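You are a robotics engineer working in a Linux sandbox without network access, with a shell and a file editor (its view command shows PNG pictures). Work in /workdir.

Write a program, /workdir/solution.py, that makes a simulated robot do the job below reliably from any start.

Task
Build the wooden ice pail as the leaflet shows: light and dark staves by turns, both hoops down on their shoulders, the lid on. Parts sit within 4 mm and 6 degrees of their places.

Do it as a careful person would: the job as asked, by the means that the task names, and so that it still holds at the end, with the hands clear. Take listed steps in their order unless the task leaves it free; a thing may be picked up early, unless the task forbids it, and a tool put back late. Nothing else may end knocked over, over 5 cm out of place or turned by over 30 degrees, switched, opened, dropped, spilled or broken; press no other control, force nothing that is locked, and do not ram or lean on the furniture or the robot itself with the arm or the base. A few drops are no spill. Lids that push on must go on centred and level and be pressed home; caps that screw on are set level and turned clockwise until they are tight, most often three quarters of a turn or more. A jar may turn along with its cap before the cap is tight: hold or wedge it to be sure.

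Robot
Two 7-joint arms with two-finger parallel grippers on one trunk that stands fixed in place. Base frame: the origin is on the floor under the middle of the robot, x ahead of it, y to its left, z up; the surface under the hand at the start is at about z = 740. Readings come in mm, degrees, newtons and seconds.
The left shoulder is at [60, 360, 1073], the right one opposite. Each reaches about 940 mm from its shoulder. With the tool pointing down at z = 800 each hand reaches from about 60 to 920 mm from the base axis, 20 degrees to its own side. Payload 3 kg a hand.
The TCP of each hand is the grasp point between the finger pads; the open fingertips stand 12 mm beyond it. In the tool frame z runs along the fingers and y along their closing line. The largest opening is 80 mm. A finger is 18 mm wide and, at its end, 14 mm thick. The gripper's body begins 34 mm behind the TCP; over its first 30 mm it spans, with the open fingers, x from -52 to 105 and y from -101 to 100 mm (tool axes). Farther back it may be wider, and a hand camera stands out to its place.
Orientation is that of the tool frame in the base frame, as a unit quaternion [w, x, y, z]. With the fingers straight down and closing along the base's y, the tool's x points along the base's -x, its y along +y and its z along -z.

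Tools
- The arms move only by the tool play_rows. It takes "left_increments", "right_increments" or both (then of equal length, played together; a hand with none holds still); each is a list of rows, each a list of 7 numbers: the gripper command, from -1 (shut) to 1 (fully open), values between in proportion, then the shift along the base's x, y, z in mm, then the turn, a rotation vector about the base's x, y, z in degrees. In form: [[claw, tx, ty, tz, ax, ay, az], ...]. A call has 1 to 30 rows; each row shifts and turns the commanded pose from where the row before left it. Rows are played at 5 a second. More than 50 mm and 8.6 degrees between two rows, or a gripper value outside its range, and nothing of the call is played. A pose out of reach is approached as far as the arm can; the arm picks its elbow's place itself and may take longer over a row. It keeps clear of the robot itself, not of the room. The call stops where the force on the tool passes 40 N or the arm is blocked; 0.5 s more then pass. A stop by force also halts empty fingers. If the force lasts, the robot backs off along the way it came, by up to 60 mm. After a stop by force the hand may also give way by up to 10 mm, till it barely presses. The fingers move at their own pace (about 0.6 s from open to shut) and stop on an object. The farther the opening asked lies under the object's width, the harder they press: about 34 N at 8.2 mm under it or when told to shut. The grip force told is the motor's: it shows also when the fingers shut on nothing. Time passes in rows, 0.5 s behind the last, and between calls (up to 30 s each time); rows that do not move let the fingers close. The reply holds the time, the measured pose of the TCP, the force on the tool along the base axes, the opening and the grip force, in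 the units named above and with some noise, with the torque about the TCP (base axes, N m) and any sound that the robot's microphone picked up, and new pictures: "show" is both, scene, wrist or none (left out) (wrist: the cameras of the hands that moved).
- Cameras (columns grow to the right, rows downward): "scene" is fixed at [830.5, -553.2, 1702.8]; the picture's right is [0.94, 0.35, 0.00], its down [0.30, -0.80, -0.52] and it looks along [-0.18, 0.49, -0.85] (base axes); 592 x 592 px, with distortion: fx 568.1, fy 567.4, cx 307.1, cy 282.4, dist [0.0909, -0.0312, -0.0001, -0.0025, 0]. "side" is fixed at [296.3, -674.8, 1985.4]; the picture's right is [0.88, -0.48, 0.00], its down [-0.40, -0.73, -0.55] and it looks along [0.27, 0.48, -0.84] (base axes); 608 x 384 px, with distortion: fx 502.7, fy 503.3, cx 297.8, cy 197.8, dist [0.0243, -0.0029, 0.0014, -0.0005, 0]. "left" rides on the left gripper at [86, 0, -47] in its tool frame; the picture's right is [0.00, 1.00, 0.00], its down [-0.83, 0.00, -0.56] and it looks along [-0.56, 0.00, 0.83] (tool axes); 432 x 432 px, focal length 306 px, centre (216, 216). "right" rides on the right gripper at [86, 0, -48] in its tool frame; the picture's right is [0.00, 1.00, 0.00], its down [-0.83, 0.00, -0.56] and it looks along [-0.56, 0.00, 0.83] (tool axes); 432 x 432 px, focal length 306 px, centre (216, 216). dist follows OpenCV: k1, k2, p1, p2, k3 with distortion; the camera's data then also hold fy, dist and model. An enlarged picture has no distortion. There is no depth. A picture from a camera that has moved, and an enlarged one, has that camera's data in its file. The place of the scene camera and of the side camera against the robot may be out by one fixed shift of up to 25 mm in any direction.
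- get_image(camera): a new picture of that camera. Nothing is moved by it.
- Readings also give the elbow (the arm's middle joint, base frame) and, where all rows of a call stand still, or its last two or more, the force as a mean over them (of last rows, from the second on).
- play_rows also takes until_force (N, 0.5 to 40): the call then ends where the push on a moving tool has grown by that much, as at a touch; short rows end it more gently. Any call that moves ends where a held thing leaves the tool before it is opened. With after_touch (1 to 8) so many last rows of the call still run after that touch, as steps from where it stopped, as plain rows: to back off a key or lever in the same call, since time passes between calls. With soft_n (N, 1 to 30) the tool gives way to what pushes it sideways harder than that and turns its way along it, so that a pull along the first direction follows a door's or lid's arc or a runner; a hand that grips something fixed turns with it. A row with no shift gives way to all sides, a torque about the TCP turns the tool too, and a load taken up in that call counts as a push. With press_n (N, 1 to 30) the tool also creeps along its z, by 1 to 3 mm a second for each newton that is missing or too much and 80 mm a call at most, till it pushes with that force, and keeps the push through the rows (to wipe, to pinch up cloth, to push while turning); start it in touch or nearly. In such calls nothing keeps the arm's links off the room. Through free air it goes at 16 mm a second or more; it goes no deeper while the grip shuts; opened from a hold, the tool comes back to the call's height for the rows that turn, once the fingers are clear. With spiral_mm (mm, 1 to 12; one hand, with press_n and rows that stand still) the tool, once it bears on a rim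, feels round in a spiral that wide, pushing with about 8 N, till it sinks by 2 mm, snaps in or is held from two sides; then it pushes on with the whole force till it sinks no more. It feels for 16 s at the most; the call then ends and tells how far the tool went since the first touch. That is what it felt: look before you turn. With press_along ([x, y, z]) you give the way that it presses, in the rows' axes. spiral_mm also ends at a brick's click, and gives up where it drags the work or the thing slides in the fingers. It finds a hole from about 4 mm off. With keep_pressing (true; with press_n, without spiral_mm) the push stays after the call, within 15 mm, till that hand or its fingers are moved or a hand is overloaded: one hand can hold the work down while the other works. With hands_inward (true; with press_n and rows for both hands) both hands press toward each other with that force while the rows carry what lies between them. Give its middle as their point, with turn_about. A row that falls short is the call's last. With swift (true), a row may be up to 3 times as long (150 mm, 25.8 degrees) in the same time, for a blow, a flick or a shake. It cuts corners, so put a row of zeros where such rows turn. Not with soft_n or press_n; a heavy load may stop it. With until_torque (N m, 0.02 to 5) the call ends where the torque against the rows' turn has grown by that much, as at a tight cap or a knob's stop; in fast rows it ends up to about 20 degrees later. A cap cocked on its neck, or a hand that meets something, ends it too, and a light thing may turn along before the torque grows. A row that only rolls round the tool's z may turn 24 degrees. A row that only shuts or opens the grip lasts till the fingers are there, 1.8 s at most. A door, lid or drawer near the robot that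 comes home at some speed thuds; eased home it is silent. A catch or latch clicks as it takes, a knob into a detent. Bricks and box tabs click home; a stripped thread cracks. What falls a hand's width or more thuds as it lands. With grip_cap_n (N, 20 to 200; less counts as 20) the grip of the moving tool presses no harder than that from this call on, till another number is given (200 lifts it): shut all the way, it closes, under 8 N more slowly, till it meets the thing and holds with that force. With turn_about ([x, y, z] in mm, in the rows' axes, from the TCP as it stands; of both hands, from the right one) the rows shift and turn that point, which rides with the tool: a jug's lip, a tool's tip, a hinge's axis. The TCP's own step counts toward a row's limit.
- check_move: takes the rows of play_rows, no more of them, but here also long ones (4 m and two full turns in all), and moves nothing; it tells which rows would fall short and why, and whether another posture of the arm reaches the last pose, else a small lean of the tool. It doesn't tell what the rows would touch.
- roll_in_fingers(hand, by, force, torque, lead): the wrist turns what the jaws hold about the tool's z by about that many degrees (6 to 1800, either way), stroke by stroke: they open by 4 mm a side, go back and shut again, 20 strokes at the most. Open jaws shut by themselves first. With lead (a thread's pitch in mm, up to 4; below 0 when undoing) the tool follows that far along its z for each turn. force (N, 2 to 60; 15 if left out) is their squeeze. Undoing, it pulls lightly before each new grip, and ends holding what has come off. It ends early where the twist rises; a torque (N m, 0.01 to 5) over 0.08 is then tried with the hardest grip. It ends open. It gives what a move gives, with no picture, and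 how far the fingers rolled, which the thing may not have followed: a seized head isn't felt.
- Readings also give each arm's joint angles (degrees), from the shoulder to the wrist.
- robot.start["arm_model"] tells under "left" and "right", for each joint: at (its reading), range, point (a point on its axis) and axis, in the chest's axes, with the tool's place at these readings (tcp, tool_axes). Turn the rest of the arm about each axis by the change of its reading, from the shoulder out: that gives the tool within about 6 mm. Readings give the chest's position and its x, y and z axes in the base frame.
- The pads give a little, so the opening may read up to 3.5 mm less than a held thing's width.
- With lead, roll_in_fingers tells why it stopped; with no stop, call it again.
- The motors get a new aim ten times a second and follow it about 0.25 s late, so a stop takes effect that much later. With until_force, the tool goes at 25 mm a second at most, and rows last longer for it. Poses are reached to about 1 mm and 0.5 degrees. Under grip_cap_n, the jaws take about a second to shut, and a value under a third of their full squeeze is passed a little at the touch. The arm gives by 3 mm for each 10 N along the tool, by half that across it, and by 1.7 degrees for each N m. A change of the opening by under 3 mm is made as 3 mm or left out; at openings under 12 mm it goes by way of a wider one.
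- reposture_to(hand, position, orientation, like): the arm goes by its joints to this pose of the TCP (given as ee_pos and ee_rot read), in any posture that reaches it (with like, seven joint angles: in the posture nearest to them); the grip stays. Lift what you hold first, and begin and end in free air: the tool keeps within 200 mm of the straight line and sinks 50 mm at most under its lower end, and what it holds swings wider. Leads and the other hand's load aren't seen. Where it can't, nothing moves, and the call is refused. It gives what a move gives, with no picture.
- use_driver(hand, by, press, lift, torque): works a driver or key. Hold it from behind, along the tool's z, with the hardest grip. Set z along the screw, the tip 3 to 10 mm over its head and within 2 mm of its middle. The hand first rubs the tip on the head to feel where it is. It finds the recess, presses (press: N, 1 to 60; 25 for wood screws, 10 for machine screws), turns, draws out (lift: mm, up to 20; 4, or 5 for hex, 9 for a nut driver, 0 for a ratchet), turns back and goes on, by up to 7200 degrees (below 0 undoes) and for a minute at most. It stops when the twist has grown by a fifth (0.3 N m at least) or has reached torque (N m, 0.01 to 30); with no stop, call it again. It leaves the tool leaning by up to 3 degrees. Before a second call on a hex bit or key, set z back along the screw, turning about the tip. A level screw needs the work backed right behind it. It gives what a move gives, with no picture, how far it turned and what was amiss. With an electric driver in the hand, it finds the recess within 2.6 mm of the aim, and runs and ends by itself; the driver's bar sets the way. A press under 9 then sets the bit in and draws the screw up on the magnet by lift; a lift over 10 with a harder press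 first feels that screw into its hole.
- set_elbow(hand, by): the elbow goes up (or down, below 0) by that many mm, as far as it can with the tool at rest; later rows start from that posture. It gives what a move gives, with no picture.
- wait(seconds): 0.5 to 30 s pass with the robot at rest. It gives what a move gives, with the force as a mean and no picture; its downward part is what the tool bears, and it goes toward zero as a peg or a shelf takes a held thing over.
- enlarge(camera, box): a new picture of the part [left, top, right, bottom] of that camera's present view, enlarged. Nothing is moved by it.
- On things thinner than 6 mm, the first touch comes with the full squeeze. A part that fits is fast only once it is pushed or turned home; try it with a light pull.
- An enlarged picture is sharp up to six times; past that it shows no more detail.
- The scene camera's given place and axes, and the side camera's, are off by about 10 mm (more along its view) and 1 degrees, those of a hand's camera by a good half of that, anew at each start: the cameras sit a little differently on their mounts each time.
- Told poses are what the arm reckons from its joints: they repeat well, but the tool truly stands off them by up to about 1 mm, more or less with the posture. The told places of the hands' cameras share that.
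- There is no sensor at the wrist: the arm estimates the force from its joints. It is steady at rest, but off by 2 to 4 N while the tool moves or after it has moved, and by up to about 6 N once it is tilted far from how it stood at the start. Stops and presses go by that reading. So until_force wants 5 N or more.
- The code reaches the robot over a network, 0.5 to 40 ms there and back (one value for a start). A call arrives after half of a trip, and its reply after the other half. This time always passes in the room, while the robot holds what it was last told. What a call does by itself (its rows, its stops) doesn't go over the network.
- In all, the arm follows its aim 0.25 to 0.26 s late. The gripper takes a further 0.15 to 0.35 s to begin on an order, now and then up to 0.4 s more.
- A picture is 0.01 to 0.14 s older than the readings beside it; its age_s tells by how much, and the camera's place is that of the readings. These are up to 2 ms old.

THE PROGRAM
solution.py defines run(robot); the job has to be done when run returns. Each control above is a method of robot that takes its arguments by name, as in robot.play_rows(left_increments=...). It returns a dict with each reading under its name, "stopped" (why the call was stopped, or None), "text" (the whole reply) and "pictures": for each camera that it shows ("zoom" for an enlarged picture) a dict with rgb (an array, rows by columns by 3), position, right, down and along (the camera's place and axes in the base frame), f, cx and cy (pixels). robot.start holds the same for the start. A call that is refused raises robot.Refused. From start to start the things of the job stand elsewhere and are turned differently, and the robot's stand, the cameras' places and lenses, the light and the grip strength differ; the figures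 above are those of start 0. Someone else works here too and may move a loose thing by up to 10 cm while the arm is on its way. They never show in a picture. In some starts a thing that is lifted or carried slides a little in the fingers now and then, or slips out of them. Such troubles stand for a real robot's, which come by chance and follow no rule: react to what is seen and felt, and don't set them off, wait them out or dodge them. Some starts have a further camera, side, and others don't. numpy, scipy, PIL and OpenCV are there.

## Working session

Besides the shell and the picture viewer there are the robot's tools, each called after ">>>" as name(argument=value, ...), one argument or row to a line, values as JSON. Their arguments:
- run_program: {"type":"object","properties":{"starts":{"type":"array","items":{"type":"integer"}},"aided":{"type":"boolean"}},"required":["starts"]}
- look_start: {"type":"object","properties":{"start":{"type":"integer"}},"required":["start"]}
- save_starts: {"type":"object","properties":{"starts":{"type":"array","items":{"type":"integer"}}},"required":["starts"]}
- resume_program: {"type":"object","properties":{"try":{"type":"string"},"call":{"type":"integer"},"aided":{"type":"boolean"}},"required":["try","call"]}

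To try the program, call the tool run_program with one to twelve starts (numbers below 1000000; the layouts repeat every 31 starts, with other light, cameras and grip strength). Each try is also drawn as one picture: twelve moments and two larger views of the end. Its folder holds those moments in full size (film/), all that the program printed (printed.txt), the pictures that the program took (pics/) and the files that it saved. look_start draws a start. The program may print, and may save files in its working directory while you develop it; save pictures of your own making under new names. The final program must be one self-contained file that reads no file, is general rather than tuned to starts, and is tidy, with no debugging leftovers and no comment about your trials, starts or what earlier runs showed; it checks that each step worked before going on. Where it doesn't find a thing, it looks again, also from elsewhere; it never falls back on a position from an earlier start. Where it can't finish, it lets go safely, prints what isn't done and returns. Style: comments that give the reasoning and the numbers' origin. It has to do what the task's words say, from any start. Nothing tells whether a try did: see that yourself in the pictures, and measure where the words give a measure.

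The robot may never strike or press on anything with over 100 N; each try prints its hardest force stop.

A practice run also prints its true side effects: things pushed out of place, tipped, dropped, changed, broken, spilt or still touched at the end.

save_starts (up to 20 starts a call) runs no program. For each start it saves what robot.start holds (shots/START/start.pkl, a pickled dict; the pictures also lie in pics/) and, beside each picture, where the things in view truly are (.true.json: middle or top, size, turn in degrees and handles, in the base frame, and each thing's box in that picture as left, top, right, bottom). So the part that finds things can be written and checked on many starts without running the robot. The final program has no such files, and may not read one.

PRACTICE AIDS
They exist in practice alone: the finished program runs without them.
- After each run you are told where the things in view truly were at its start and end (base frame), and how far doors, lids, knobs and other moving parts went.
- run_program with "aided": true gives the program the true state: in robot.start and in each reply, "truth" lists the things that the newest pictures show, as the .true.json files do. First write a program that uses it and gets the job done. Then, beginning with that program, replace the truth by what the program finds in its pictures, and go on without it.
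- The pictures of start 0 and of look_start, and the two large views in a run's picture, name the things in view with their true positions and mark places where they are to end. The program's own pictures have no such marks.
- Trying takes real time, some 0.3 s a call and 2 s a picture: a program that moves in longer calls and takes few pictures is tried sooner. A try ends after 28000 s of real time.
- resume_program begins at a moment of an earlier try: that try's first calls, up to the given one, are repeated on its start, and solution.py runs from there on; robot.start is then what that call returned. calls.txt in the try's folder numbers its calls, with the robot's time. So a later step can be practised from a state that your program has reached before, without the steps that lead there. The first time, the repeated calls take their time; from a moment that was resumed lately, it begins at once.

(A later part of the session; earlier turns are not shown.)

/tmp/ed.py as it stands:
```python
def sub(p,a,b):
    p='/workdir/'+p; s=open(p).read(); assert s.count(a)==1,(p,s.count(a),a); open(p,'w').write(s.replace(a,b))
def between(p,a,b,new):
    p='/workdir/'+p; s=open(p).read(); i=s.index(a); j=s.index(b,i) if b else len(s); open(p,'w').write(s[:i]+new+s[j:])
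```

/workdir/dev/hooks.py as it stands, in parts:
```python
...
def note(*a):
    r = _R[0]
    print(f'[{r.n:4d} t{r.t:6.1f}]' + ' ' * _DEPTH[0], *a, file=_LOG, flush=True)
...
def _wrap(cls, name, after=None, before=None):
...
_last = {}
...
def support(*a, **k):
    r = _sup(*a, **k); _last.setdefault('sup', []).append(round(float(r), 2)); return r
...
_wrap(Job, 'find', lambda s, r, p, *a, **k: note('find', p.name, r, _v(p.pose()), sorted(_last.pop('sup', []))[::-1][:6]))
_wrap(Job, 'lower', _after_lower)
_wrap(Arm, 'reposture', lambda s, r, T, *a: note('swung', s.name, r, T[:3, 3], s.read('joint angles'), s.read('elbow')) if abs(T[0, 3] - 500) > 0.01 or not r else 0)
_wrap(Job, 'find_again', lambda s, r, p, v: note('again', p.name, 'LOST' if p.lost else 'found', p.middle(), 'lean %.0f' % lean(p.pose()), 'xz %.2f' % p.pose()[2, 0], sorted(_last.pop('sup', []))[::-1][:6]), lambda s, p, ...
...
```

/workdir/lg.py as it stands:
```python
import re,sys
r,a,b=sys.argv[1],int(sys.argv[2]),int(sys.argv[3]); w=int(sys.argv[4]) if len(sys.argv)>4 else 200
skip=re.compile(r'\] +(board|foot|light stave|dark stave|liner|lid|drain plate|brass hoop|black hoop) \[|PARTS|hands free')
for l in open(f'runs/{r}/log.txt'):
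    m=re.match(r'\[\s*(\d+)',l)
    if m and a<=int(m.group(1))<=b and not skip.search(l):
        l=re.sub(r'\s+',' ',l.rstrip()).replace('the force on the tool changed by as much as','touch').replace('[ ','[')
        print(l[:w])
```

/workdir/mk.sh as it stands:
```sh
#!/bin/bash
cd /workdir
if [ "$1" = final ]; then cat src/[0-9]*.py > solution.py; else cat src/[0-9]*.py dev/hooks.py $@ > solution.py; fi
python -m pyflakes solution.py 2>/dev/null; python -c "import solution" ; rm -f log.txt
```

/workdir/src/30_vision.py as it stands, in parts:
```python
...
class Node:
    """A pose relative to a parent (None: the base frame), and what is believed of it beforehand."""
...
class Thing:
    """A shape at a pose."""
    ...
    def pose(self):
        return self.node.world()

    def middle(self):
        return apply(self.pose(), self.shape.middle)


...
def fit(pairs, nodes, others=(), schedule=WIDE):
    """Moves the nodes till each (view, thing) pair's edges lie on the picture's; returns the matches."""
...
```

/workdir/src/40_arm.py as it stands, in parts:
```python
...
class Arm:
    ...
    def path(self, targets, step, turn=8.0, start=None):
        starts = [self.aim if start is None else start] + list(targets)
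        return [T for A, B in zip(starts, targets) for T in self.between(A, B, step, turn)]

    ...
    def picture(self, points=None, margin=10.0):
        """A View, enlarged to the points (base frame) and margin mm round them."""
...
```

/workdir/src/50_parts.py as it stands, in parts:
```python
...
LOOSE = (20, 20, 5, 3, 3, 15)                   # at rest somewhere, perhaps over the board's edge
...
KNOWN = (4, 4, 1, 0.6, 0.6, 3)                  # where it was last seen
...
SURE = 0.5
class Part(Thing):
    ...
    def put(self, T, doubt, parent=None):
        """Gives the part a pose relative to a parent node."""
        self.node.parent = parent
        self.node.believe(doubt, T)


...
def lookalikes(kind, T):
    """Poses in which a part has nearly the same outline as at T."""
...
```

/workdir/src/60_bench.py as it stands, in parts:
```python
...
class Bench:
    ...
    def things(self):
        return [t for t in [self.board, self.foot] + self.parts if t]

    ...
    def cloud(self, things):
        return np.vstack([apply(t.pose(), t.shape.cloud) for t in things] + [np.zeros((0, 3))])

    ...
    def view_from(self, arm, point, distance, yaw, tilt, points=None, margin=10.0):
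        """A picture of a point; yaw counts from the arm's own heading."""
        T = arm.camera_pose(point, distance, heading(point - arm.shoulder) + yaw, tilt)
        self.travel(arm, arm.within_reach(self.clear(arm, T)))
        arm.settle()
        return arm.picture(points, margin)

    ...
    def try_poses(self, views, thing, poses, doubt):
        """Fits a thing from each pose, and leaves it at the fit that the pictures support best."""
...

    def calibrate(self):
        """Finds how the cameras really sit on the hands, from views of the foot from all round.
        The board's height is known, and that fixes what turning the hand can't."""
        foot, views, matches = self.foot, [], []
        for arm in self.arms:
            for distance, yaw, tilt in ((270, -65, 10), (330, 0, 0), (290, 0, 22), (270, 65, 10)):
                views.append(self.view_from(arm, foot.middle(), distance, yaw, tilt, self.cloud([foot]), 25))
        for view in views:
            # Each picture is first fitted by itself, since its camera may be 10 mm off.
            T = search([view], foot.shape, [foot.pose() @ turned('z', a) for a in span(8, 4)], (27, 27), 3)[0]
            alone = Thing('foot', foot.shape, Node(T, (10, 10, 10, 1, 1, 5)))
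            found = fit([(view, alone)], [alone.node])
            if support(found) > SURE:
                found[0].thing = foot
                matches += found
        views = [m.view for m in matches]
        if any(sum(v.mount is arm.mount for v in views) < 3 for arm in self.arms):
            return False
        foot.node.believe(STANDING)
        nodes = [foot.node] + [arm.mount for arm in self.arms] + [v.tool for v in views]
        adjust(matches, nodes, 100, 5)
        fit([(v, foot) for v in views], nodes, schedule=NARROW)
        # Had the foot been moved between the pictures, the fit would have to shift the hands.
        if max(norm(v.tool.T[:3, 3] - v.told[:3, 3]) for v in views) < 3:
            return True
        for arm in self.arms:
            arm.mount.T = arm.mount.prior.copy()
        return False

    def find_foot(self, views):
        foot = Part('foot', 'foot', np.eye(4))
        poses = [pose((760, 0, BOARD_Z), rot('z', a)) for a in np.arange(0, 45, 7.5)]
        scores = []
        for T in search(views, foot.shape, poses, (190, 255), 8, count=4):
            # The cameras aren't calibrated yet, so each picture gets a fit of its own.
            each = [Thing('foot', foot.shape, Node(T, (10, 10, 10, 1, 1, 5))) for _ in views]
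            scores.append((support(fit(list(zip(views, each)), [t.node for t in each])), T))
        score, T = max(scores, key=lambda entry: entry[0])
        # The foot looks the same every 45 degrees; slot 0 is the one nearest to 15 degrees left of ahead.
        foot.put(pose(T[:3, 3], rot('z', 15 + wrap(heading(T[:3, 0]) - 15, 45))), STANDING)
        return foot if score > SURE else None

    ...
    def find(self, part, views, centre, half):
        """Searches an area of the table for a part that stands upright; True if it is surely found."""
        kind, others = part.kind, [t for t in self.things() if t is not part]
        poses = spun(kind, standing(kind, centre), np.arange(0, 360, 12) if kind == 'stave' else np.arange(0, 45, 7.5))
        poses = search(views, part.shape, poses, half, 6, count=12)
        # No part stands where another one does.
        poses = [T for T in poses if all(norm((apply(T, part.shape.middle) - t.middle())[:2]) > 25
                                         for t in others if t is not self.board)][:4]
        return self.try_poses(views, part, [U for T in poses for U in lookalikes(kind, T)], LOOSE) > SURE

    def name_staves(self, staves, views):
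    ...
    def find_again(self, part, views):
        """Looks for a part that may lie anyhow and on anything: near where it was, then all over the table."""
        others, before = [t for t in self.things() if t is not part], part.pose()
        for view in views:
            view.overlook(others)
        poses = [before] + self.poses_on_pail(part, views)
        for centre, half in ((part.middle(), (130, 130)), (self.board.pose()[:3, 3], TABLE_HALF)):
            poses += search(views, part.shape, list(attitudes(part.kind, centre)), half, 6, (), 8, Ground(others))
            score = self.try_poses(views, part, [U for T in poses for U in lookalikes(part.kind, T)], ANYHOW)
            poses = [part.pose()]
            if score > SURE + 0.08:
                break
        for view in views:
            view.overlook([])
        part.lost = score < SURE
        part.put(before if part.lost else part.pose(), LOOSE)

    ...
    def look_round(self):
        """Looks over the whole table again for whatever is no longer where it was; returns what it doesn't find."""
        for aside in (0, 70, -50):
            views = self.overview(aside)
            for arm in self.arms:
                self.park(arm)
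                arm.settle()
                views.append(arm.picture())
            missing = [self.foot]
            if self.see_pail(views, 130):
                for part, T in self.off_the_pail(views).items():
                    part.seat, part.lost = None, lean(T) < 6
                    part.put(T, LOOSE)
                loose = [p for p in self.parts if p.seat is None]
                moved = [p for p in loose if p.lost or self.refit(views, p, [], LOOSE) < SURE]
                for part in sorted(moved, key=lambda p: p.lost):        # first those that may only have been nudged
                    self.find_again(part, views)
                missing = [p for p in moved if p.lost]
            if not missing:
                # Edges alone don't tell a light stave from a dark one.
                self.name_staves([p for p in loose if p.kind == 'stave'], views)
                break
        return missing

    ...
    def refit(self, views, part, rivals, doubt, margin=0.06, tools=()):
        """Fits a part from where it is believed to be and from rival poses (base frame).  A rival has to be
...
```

View /workdir/v/a.png

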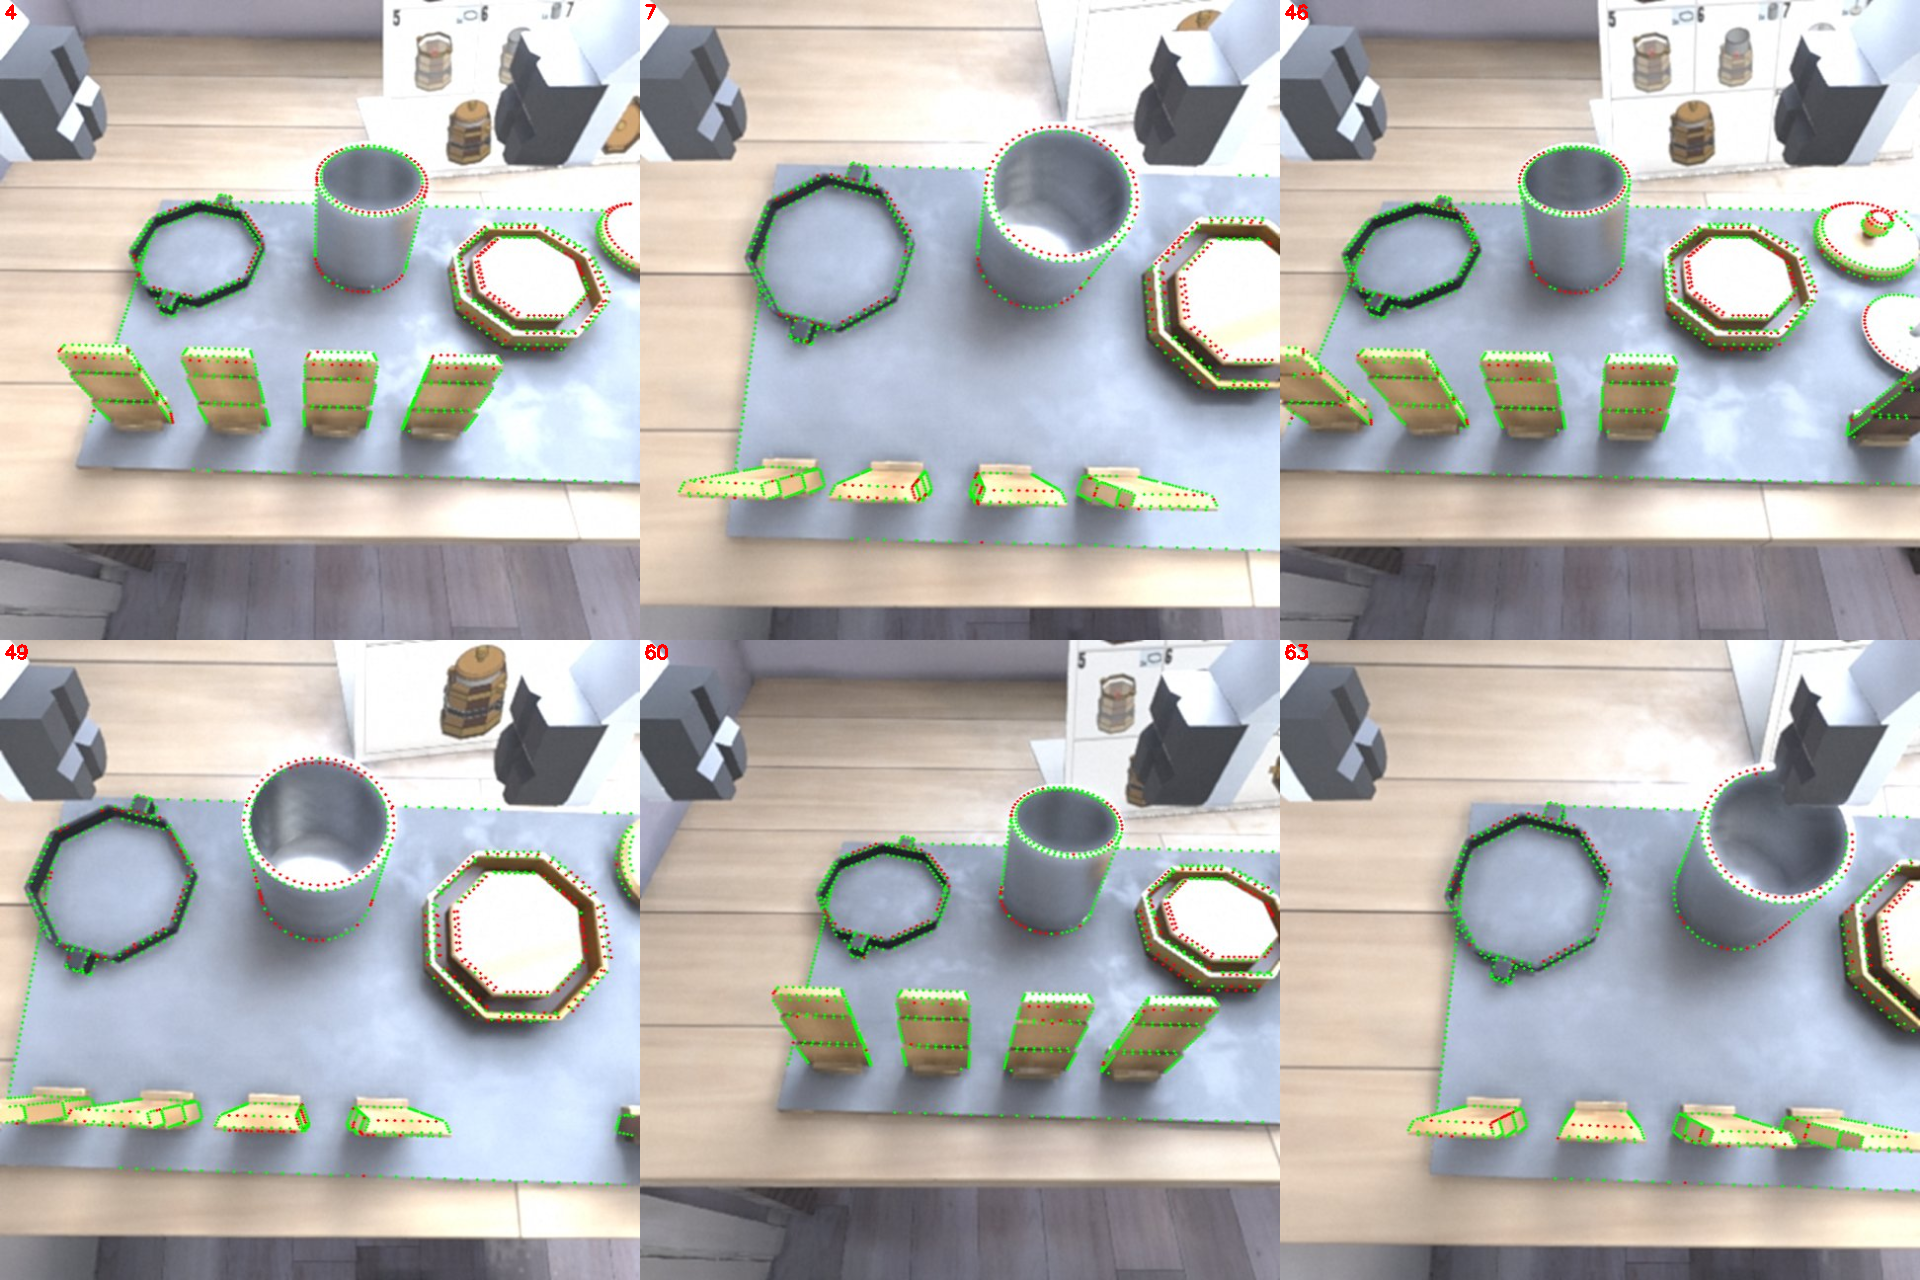

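```bash
cd /workdir && python - <<'E'
import sys; sys.path.insert(0,'/tmp')
from ed import *
sub('src/60_bench.py', '''    def calibrate(self):''', '''    def bears_out(self, part, score):
        """Whether a part's fit from afar, with that support, is a true one.  In an overexposed
        picture even a true fit is weak, so a doubtful one is put to the test of a closer picture."""
        if SURE - 0.14 < score <= SURE:
            arm = min(self.arms, key=lambda arm: norm(part.middle() - arm.shoulder))
            view = self.view_from(arm, part.middle(), 240, 0, 15, self.cloud([part]), 18)
            twin = Thing(part.name, part.shape, Node(part.pose(), KNOWN))
            score = support(fit([(view, twin)], [twin.node], [t for t in self.things() if t is not part]))
        return score > SURE

    def calibrate(self):''')
sub('src/60_bench.py', "        return self.try_poses(views, part, [U for T in poses for U in lookalikes(kind, T)], LOOSE) > SURE\n",
 "        return self.bears_out(part, self.try_poses(views, part, [U for T in poses for U in lookalikes(kind, T)], LOOSE))\n")
sub('src/60_bench.py', "        part.lost = score < SURE\n        part.put(before", "        part.lost = not self.bears_out(part, score)\n        part.put(before")
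sub('src/60_bench.py', "self.refit(views, p, [], LOOSE) < SURE]", "self.refit(views, p, [], LOOSE) < SURE - 0.08]")
sub('dev/hooks.py', "_wrap(Job, 'lower', _after_lower)", "_wrap(Job, 'lower', _after_lower)\n_wrap(Job, 'bears_out', lambda s, r, p, sc: note('closer', p.name, r, '%.2f' % sc, _last['sup'][-1:]) if sc <= SURE else 0)")
E
grep -n "def find_staves" -A14 src/60_bench.py; grep -h "staves " runs/02[25]_*/log.txt runs/03[02]_*/log.txt | sed 's/.*staves //' | awk '{m=9; for(i=2;i<=NF;i++){v=$i; gsub(/[\[\],]/,"",v); if(v+0>0 && v+0<m) m=v+0}; print m}' | sort -n | head -5
```

```text
197:    def find_staves(self, views):
198-        """The staves start in the board's holders."""
199-        staves = [Part(name, 'stave', self.board.pose() @ pose(holder + (6.5, 0, 0), rot('z', 180)))
200-                  for name, holder in zip(4 * ['light stave', 'dark stave'], HOLDERS)]
201-        self.parts += staves
202-        for stave in staves:
203-            if self.try_poses(views, stave, [stave.pose()], STANDING) < SURE:
204-                if not self.find(stave, views, stave.middle(), (130, 130)):
205-                    return False
206-        self.name_staves(staves, views)
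207-        return True
208-
209-    def find_rest(self, views):
210-        for kind in ('liner', 'lid', 'drain plate', 'brass hoop', 'black hoop'):
211-            part = Part(kind, kind, np.eye(4))
0.57
0.62
0.63
0.63
0.63
```

```bash
cd /workdir && python - <<'E'
import sys; sys.path.insert(0,'/tmp')
from ed import *
sub('src/60_bench.py', "Node(part.pose(), KNOWN))\n            score", "Node(part.pose(), LOOSE))\n            score")
sub('src/60_bench.py', "        return foot if score > SURE else None", "        return foot if score > SURE - 0.1 else None")
E
rm -rf /tmp/src_bak7; cp -r src /tmp/src_bak7; ./mk.sh
```

```text
(no output)
```

>>> run_program(
  starts=[70,72,1047,1060,1051,1037,1030,1012],
)

```text
start 70: the program ran to its end; ended at 839 s after 520 calls; force stops 0; side effects: none; picture: runs/041_start70/film.png
truly, at the start (base frame, mm): pail foot middle [770.0, -28.0, 764.0], turned -90.0 degrees; light stave middle [625.0, 77.0, 804.0], turned -90.0 degrees; dark stave middle [624.0, -133.0, 804.0], turned -90.0 degrees; light stave middle [625.0, 160.0, 804.0], turned -90.0 degrees; dark stave middle [624.0, -216.0, 804.0], turned -90.0 degrees; light stave middle [625.0, 243.0, 804.0], turned -90.0 degrees; dark stave middle [624.0, -299.0, 804.0], turned -90.0 degrees; light stave middle [625.0, 326.0, 804.0], turned -90.0 degrees; dark stave middle [624.0, -382.0, 804.0], turned -90.0 degrees; black hoop middle [756.0, 322.0, 757.0], turned -130.0 degrees; brass hoop middle [811.0, -395.0, 755.0], turned -6.0 degrees; steel liner middle [857.0, 136.0, 801.0], turned -2.0 degrees; drain plate middle [718.0, -193.0, 793.0], turned -90.0 degrees; pail lid middle [842.0, -186.0, 770.0], turned -90.0 degrees;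 grey work board middle [740.0, -28.0, 750.0], turned -90.0 degrees
truly, at the end (base frame, mm): pail foot middle [722.0, -27.0, 764.0], turned -76.0 degrees; light stave middle [665.0, -41.0, 814.0], turned -76.0 degrees; dark stave middle [671.0, 3.0, 814.0], turned -121.0 degrees; light stave middle [707.0, 29.0, 814.0], turned -166.0 degrees; dark stave middle [692.0, -78.0, 814.0], turned -31.0 degrees; light stave middle [736.0, -84.0, 814.0], turned 14.0 degrees; dark stave middle [772.0, -57.0, 814.0], turned 60.0 degrees; light stave middle [779.0, -13.0, 814.0], turned 104.0 degrees; dark stave middle [752.0, 23.0, 814.0], turned 149.0 degrees; black hoop middle [721.0, -28.0, 811.0], turned 104.0 degrees; brass hoop middle [722.0, -27.0, 851.0], turned 104.0 degrees; steel liner middle [722.0, -27.0, 831.0], turned -7.0 degrees; drain plate middle [722.0, -27.0, 827.0], turned -88.0 degrees; pail lid middle [722.0, -27.0, 897.0], turned -104.0 degrees; door lever middle [389.0, 622.0, 1021.0], turned to -0.0 degrees (shut 0.0, open 40.0)
truly, parts that move: door lever turns from 0 (shut) to 40 (open) degrees: -0 at the start, -0 to -0 on the way, -0 at the end
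The pail is built.
calls 520 pics 114 robot time 835.6 real 1018 cpu 121 elbows 371.0 -420.1

start 72: the program ran to its end; ended at 974 s after 592 calls; force stops 0; side effects: none; picture: runs/041_start72/film.png
truly, at the start (base frame, mm): pail foot middle [778.0, -8.0, 764.0], turned -40.0 degrees; light stave middle [625.0, 77.0, 804.0], turned -90.0 degrees; dark stave middle [625.0, -133.0, 804.0], turned -90.0 degrees; light stave middle [625.0, 160.0, 804.0], turned -90.0 degrees; dark stave middle [625.0, -216.0, 804.0], turned -90.0 degrees; light stave middle [625.0, 243.0, 804.0], turned -90.0 degrees; dark stave middle [625.0, -299.0, 804.0], turned -90.0 degrees; light stave middle [625.0, 326.0, 804.0], turned -90.0 degrees; dark stave middle [625.0, -382.0, 804.0], turned -90.0 degrees; black hoop middle [773.0, 357.0, 757.0], turned -107.0 degrees; brass hoop middle [754.0, -400.0, 755.0], turned -56.0 degrees; steel liner middle [749.0, 174.0, 801.0], turned 33.0 degrees; drain plate middle [715.0, -209.0, 793.0], turned -98.0 degrees; pail lid middle [842.0, -186.0, 770.0], turned -90.0 degrees; grey work board middle [740.0, -28.0, 750.0], turned -90.0 degrees
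truly, at the end (base frame, mm): pail foot middle [722.0, -10.0, 764.0], turned -31.0 degrees; light stave middle [666.0, -26.0, 814.0], turned -75.0 degrees; dark stave middle [671.0, 18.0, 814.0], turned -120.0 degrees; light stave middle [707.0, 46.0, 814.0], turned -165.0 degrees; dark stave middle [693.0, -61.0, 814.0], turned -31.0 degrees; light stave middle [737.0, -67.0, 814.0], turned 14.0 degrees; dark stave middle [773.0, -41.0, 814.0], turned 59.0 degrees; light stave middle [779.0, 4.0, 814.0], turned 105.0 degrees; dark stave middle [752.0, 40.0, 814.0], turned 150.0 degrees; black hoop middle [722.0, -11.0, 811.0], turned 105.0 degrees; brass hoop middle [722.0, -10.0, 851.0], turned -75.0 degrees; steel liner middle [722.0, -11.0, 831.0], turned 26.0 degrees; drain plate middle [722.0, -11.0, 827.0], turned -109.0 degrees; pail lid middle [723.0, -10.0, 897.0], turned -96.0 degrees; door lever middle [389.0, 622.0, 1021.0], turned to -0.0 degrees (shut 0.0, open 40.0)
truly, parts that move: door lever turns from 0 (shut) to 40 (open) degrees: -0 at the start, -0 to -0 on the way, -0 at the end
Setback: the lid is not where it was.
The pail is built.
calls 592 pics 129 robot time 971.0 real 1315 cpu 265 elbows 378.0 -437.1

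start 1047: the program ran to its end; ended at 812 s after 520 calls; force stops 0; side effects: none; picture: runs/041_start1047/film.png
truly, at the start (base frame, mm): pail foot middle [770.0, 23.0, 764.0], turned -87.0 degrees; light stave middle [619.0, 120.0, 804.0], turned -87.0 degrees; dark stave middle [631.0, -90.0, 804.0], turned -87.0 degrees; light stave middle [615.0, 203.0, 804.0], turned -87.0 degrees; dark stave middle [635.0, -172.0, 804.0], turned -87.0 degrees; light stave middle [610.0, 286.0, 804.0], turned -87.0 degrees; dark stave middle [639.0, -255.0, 804.0], turned -87.0 degrees; light stave middle [606.0, 369.0, 804.0], turned -87.0 degrees; dark stave middle [644.0, -338.0, 804.0], turned -87.0 degrees; black hoop middle [789.0, 372.0, 757.0], turned 132.0 degrees; brass hoop middle [807.0, -293.0, 755.0], turned 3.0 degrees; steel liner middle [811.0, 186.0, 801.0], turned -87.0 degrees; drain plate middle [727.0, -144.0, 793.0], turned -87.0 degrees; pail lid middle [851.0, -131.0, 770.0], turned -87.0 degrees; grey work board middle [740.0, 21.0, 750.0], turned -87.0 degrees
truly, at the end (base frame, mm): pail foot middle [729.0, 16.0, 764.0], turned -63.0 degrees; light stave middle [676.0, -10.0, 814.0], turned -64.0 degrees; dark stave middle [673.0, 35.0, 814.0], turned -109.0 degrees; light stave middle [703.0, 68.0, 814.0], turned -154.0 degrees; dark stave middle [711.0, -40.0, 814.0], turned -18.0 degrees; light stave middle [755.0, -36.0, 814.0], turned 26.0 degrees; dark stave middle [785.0, -3.0, 814.0], turned 71.0 degrees; light stave middle [781.0, 42.0, 814.0], turned 117.0 degrees; dark stave middle [747.0, 71.0, 814.0], turned 162.0 degrees; black hoop middle [729.0, 16.0, 811.0], turned -154.0 degrees; brass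 hoop middle [730.0, 16.0, 851.0], turned 26.0 degrees; steel liner middle [730.0, 16.0, 831.0], turned -83.0 degrees; drain plate middle [729.0, 16.0, 827.0], turned -90.0 degrees; pail lid middle [730.0, 16.0, 897.0], turned -88.0 degrees; door lever middle [389.0, 722.0, 1021.0], turned to -0.0 degrees (shut 0.0, open 40.0)
truly, parts that move: door lever turns from 0 (shut) to 40 (open) degrees: -0 at the start, -0 to -0 on the way, -0 at the end
The pail is built.
calls 520 pics 114 robot time 809.2 real 990 cpu 123 elbows 439.1 -401.9

start 1060: the program ran to its end; ended at 834 s after 518 calls; force stops 0; side effects: none; picture: runs/041_start1060/film.png
truly, at the start (base frame, mm): pail foot middle [808.0, -78.0, 764.0], turned -90.0 degrees; light stave middle [663.0, 27.0, 804.0], turned -90.0 degrees; dark stave middle [662.0, -183.0, 804.0], turned -90.0 degrees; light stave middle [663.0, 110.0, 804.0], turned -90.0 degrees; dark stave middle [662.0, -266.0, 804.0], turned -90.0 degrees; light stave middle [663.0, 193.0, 804.0], turned -90.0 degrees; dark stave middle [662.0, -349.0, 804.0], turned -90.0 degrees; light stave middle [663.0, 276.0, 804.0], turned -90.0 degrees; dark stave middle [661.0, -432.0, 804.0], turned -90.0 degrees; black hoop middle [842.0, 318.0, 757.0], turned -141.0 degrees; brass hoop middle [818.0, -412.0, 755.0], turned 137.0 degrees; steel liner middle [858.0, 82.0, 801.0], turned -90.0 degrees; drain plate middle [755.0, -243.0, 793.0], turned -90.0 degrees; pail lid middle [879.0, -236.0, 770.0], turned -90.0 degrees; door lever middle [439.0, 572.0, 1021.0], turned to -0.0 degrees (shut 0.0, open 40.0)
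truly, at the end (base frame, mm): pail foot middle [701.0, -65.0, 764.0], turned -82.0 degrees; light stave middle [643.0, -72.0, 814.0], turned -82.0 degrees; dark stave middle [654.0, -29.0, 814.0], turned -128.0 degrees; light stave middle [693.0, -7.0, 814.0], turned -173.0 degrees; dark stave middle [665.0, -111.0, 814.0], turned -38.0 degrees; light stave middle [709.0, -123.0, 814.0], turned 8.0 degrees; dark stave middle [736.0, -18.0, 814.0], turned 143.0 degrees; light stave middle [759.0, -57.0, 814.0], turned 98.0 degrees; dark stave middle [747.0, -100.0, 814.0], turned 52.0 degrees; black hoop middle [701.0, -65.0, 811.0], turned 97.0 degrees; brass hoop middle [701.0, -64.0, 851.0], turned -83.0 degrees; steel liner middle [700.0, -65.0, 831.0], turned -82.0 degrees; drain plate middle [700.0, -64.0, 827.0], turned -78.0 degrees; pail lid middle [700.0, -65.0, 897.0], turned -83.0 degrees; door lever middle [439.0, 572.0, 1021.0], turned to -0.0 degrees (shut 0.0, open 40.0)
truly, parts that move: door lever turns from 0 (shut) to 40 (open) degrees: -0 at the start, -0 to -0 on the way, -0 at the end; door turns from 0 (shut) to 100 (open) degrees: 0 at the start, 0 to 0 on the way, 0 at the end
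The pail is built.
calls 518 pics 114 robot time 831.3 real 1044 cpu 119 elbows 408.2 -489.0

start 1051: the program ran to its end; ended at 930 s after 573 calls; force stops 0; side effects: none; picture: runs/041_start1051/film.png
truly, at the start (base frame, mm): pail foot middle [820.0, -28.0, 764.0], turned -90.0 degrees; light stave middle [675.0, 77.0, 804.0], turned -90.0 degrees; dark stave middle [674.0, -133.0, 804.0], turned -90.0 degrees; light stave middle [675.0, 160.0, 804.0], turned -90.0 degrees; dark stave middle [674.0, -216.0, 804.0], turned -90.0 degrees; light stave middle [675.0, 243.0, 804.0], turned -90.0 degrees; dark stave middle [674.0, -299.0, 804.0], turned -90.0 degrees; light stave middle [675.0, 326.0, 804.0], turned -90.0 degrees; dark stave middle [674.0, -382.0, 804.0], turned -90.0 degrees; black hoop middle [812.0, 335.0, 757.0], turned 28.0 degrees; brass hoop middle [814.0, -388.0, 755.0], turned 77.0 degrees; steel liner middle [870.0, 132.0, 801.0], turned -90.0 degrees; drain plate middle [644.0, -21.0, 793.0], turned 92.0 degrees; pail lid middle [834.0, -215.0, 770.0], turned 170.0 degrees
truly, at the end (base frame, mm): pail foot middle [724.0, -27.0, 764.0], turned -77.0 degrees; light stave middle [667.0, -39.0, 814.0], turned -77.0 degrees; dark stave middle [675.0, 5.0, 814.0], turned -123.0 degrees; light stave middle [711.0, 30.0, 814.0], turned -167.0 degrees; dark stave middle [692.0, -76.0, 814.0], turned -32.0 degrees; light stave middle [780.0, -14.0, 814.0], turned 103.0 degrees; dark stave middle [773.0, -58.0, 814.0], turned 58.0 degrees; light stave middle [736.0, -84.0, 814.0], turned 13.0 degrees; dark stave middle [755.0, 23.0, 814.0], turned 148.0 degrees; black hoop middle [724.0, -28.0, 811.0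], turned -77.0 degrees; brass hoop middle [723.0, -27.0, 851.0], turned 103.0 degrees; steel liner middle [724.0, -27.0, 831.0], turned -99.0 degrees; drain plate middle [723.0, -26.0, 827.0], turned 64.0 degrees; pail lid middle [724.0, -27.0, 897.0], turned 179.0 degrees; door lever middle [439.0, 622.0, 1021.0], turned to -0.0 degrees (shut 0.0, open 40.0)
truly, parts that move: door lever turns from 0 (shut) to 40 (open) degrees: -0 at the start, -0 to -0 on the way, -0 at the end
The pail is built.
calls 573 pics 122 robot time 926.6 real 1120 cpu 138 elbows 407.1 -432.0

start 1037: the program ran to its end; ended at 888 s after 554 calls; force stops 0; side effects: none; picture: runs/041_start1037/film.png
truly, at the start (base frame, mm): pail foot middle [818.0, 76.0, 764.0], turned -93.0 degrees; light stave middle [678.0, 188.0, 804.0], turned -93.0 degrees; dark stave middle [668.0, -21.0, 804.0], turned -93.0 degrees; light stave middle [682.0, 271.0, 804.0], turned -93.0 degrees; dark stave middle [664.0, -104.0, 804.0], turned -93.0 degrees; light stave middle [686.0, 354.0, 804.0], turned -93.0 degrees; dark stave middle [660.0, -187.0, 804.0], turned -93.0 degrees; light stave middle [690.0, 437.0, 804.0], turned -93.0 degrees; dark stave middle [656.0, -270.0, 804.0], turned -93.0 degrees; black hoop middle [836.0, 429.0, 757.0], turned 163.0 degrees; brass hoop middle [812.0, -295.0, 755.0], turned -93.0 degrees; steel liner middle [826.0, 262.0, 801.0], turned -151.0 degrees; drain plate middle [758.0, -86.0, 793.0], turned -93.0 degrees; pail lid middle [882.0, -85.0, 770.0], turned -93.0 degrees; door lever middle [439.0, 722.0, 1021.0], turned to -0.0 degrees (shut 0.0, open 40.0)
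truly, at the end (base frame, mm): pail foot middle [703.0, 87.0, 764.0], turned -55.0 degrees; light stave middle [655.0, 53.0, 814.0], turned -55.0 degrees; dark stave middle [645.0, 97.0, 814.0], turned -100.0 degrees; light stave middle [669.0, 134.0, 814.0], turned -145.0 degrees; dark stave middle [693.0, 29.0, 814.0], turned -10.0 degrees; light stave middle [737.0, 39.0, 814.0], turned 35.0 degrees; dark stave middle [760.0, 77.0, 814.0], turned 81.0 degrees; light stave middle [750.0, 121.0, 814.0], turned 125.0 degrees; dark stave middle [713.0, 144.0, 814.0], turned 170.0 degrees; black hoop middle [703.0, 87.0, 811.0], turned 126.0 degrees; brass hoop middle [702.0, 87.0, 851.0], turned -54.0 degrees; steel liner middle [703.0, 87.0, 831.0], turned -162.0 degrees; drain plate middle [703.0, 86.0, 827.0], turned -82.0 degrees; pail lid middle [703.0, 87.0, 897.0], turned -95.0 degrees; door lever middle [439.0, 722.0, 1021.0], turned to -0.0 degrees (shut 0.0, open 40.0)
truly, parts that move: door lever turns from 0 (shut) to 40 (open) degrees: -0 at the start, -0 to -0 on the way, -0 at the end
The pail is built.
calls 554 pics 119 robot time 885.2 real 1112 cpu 128 elbows 476.0 -412.9

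start 1030: the program ran to its end; ended at 882 s after 547 calls; force stops 0; side effects: none; picture: runs/041_start1030/film.png
truly, at the start (base frame, mm): pail foot middle [762.0, -73.0, 764.0], turned -89.0 degrees; light stave middle [614.0, 28.0, 804.0], turned -89.0 degrees; dark stave middle [619.0, -182.0, 804.0], turned -89.0 degrees; light stave middle [612.0, 111.0, 804.0], turned -89.0 degrees; dark stave middle [621.0, -265.0, 804.0], turned -89.0 degrees; light stave middle [611.0, 194.0, 804.0], turned -89.0 degrees; dark stave middle [623.0, -347.0, 804.0], turned -89.0 degrees; light stave middle [609.0, 277.0, 804.0], turned -89.0 degrees; dark stave middle [624.0, -430.0, 804.0], turned -89.0 degrees; black hoop middle [755.0, 301.0, 757.0], turned -114.0 degrees; brass hoop middle [756.0, -449.0, 755.0], turned 11.0 degrees; steel liner middle [790.0, 103.0, 801.0], turned -98.0 degrees; drain plate middle [714.0, -239.0, 793.0], turned -89.0 degrees; pail lid middle [837.0, -230.0, 770.0], turned -89.0 degrees; grey work board middle [732.0, -74.0, 750.0], turned -89.0 degrees; door lever middle [389.0, 572.0, 1021.0], turned to -0.0 degrees (shut 0.0, open 40.0)
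truly, at the end (base frame, mm): pail foot middle [697.0, -76.0, 764.0], turned -80.0 degrees; light stave middle [639.0, -86.0, 814.0], turned -80.0 degrees; dark stave middle [649.0, -42.0, 814.0], turned -125.0 degrees; light stave middle [687.0, -18.0, 814.0], turned -171.0 degrees; dark stave middle [664.0, -124.0, 814.0], turned -35.0 degrees; light stave middle [708.0, -133.0, 814.0], turned 10.0 degrees; dark stave middle [732.0, -28.0, 814.0], turned 144.0 degrees; light stave middle [755.0, -66.0, 814.0], turned 100.0 degrees; dark stave middle [745.0, -110.0, 814.0], turned 55.0 degrees; black hoop middle [697.0, -76.0, 811.0], turned 100.0 degrees; brass hoop middle [697.0, -76.0, 851.0], turned 100.0 degrees; steel liner middle [697.0, -76.0, 831.0], turned -84.0 degrees; drain plate middle [698.0, -77.0, 827.0], turned -97.0 degrees; pail lid middle [697.0, -77.0, 897.0], turned -78.0 degrees; door lever middle [389.0, 572.0, 1021.0], turned to -0.0 degrees (shut 0.0, open 40.0)
truly, parts that move: door lever turns from 0 (shut) to 40 (open) degrees: -0 at the start, -0 to -0 on the way, -0 at the end
The pail is built.
calls 547 pics 118 robot time 879.0 real 1064 cpu 129 elbows 370.9 -487.8

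start 1012: the program ran to its end; ended at 866 s after 549 calls; force stops 0; side effects: none; picture: runs/041_start1012/film.png
truly, at the start (base frame, mm): pail foot middle [797.0, -4.0, 764.0], turned 69.0 degrees; light stave middle [618.0, 75.0, 804.0], turned -91.0 degrees; dark stave middle [615.0, -135.0, 804.0], turned -91.0 degrees; light stave middle [619.0, 158.0, 804.0], turned -91.0 degrees; dark stave middle [614.0, -218.0, 804.0], turned -91.0 degrees; light stave middle [620.0, 241.0, 804.0], turned -91.0 degrees; dark stave middle [613.0, -301.0, 804.0], turned -91.0 degrees; light stave middle [621.0, 324.0, 804.0], turned -91.0 degrees; dark stave middle [612.0, -384.0, 804.0], turned -91.0 degrees; black hoop middle [763.0, 364.0, 757.0], turned -31.0 degrees; brass hoop middle [789.0, -400.0, 755.0], turned 109.0 degrees; steel liner middle [743.0, 169.0, 801.0], turned -138.0 degrees; drain plate middle [708.0, -196.0, 793.0], turned -91.0 degrees; pail lid middle [857.0, -198.0, 770.0], turned 84.0 degrees; grey work board middle [732.0, -31.0, 750.0], turned -91.0 degrees
truly, at the end (base frame, mm): pail foot middle [731.0, -23.0, 764.0], turned 60.0 degrees; light stave middle [674.0, -39.0, 814.0], turned -75.0 degrees; dark stave middle [681.0, 6.0, 814.0], turned -120.0 degrees; light stave middle [716.0, 33.0, 814.0], turned -165.0 degrees; dark stave middle [702.0, -74.0, 814.0], turned -30.0 degrees; light stave middle [787.0, -8.0, 814.0], turned 105.0 degrees; dark stave middle [781.0, -53.0, 814.0], turned 60.0 degrees; light stave middle [746.0, -80.0, 814.0], turned 15.0 degrees; dark stave middle [760.0, 27.0, 814.0], turned 150.0 degrees; black hoop middle [731.0, -23.0, 811.0], turned 15.0 degrees; brass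 hoop middle [731.0, -23.0, 851.0], turned -165.0 degrees; steel liner middle [731.0, -24.0, 831.0], turned -132.0 degrees; drain plate middle [731.0, -23.0, 827.0], turned -77.0 degrees; pail lid middle [731.0, -24.0, 897.0], turned 71.0 degrees; door lever middle [389.0, 622.0, 1021.0], turned to -0.0 degrees (shut 0.0, open 40.0)
truly, parts that move: door lever turns from 0 (shut) to 40 (open) degrees: -0 at the start, -0 to -0 on the way, -0 at the end
The pail is built.
calls 549 pics 120 robot time 863.1 real 1059 cpu 128 elbows 430.8 -429.0
```

```bash
cd /workdir; grep -n "SETBACK\|closer\|again\|False\b.*\] \[" runs/041_*/log.txt | grep -v "meas False" | cut -c1-230; python lg.py 041_start72 505 570 230
```

```text
runs/041_start1012/log.txt:108:[ 302 t 471.2]   lower False off [ 0.03  0.89 15.65 -0.05  0.07 -0.15] F [-0.5, -0.6, -1.1] [0.19, 0.09, -0.18]
runs/041_start1012/log.txt:134:[ 385 t 602.4]   lower False off [-0.89  0.26 43.09  0.11  0.21 -0.02] F [0.1, 0.5, 0.9] [-0.07, 0.31, -0.2]
runs/041_start72/log.txt:141:[ 396 t 627.2]   lower False off [ 0.28 -0.86 41.9   0.06 -0.1  -0.23] F [-1.2, 1.7, -0.8] [-0.18, 0.09, -0.02]
runs/041_start72/log.txt:184:[ 535 t 852.1]    look lid False [ 842.06 -186.78  749.74   -0.17   -0.34    0.78] [0.43]
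runs/041_start72/log.txt:185:[ 535 t 852.1]    SETBACK in take the lid is not where it was []
runs/041_start72/log.txt:188:[ 558 t 887.2]  again lid found [ 763.31 -210.89  770.28] lean 2 xz 0.02 [0.77, 0.73, 0.72, 0.46, 0.44, 0.4]
[518 t 822.9] STOP row 9 (right hand): touch [0.5, 0.9, 0.8] [723.0, -10.1, 863.9] w 15.0 []
[518 t 822.9] lower True off [0.34 1.46 0.48 0.26 -0.17 0.12] F [0.5, 0.9, 0.8] [-0.17, 0.05, 0.13]
[526 t 832.7] === add lid
[527 t 832.7] plan lid right dislike 4 slot 0 [721.78 -10.23] yaw 21>35 tilt 11>10 stretch 683 628 []
[531 t 844.8] look lid True [842.06 -186.78 749.74 -0.17 -0.34 0.78] [0.72, 0.72, 0.72]
[535 t 852.1] look lid False [842.06 -186.78 749.74 -0.17 -0.34 0.78] [0.43]
[535 t 852.1] SETBACK in take the lid is not where it was []
[558 t 887.2] again lid found [763.31 -210.89 770.28] lean 2 xz 0.02 [0.77, 0.73, 0.72, 0.46, 0.44, 0.4]
[558 t 887.2] === add lid
[559 t 887.2] plan lid right dislike 0 slot -30 [721.16 -9.93] yaw 113>105 tilt 2>0 stretch 631 662 []
[563 t 923.6] look lid True [764.2 -211.49 749.55 -0.05 -0.29 -7.5 ] [0.77, 0.77]
[567 t 930.6] look lid True [764.51 -211.34 749.19 -0.16 -0.12 -7.5 ] [0.78, 0.77]
[569 t 934.6] took lid w 25.3 f 45.2 inhand [0.17 0.47 -1.19 0.17 -0.03 -0.07] [] F [-0.5, 1.8, 0.6]
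```

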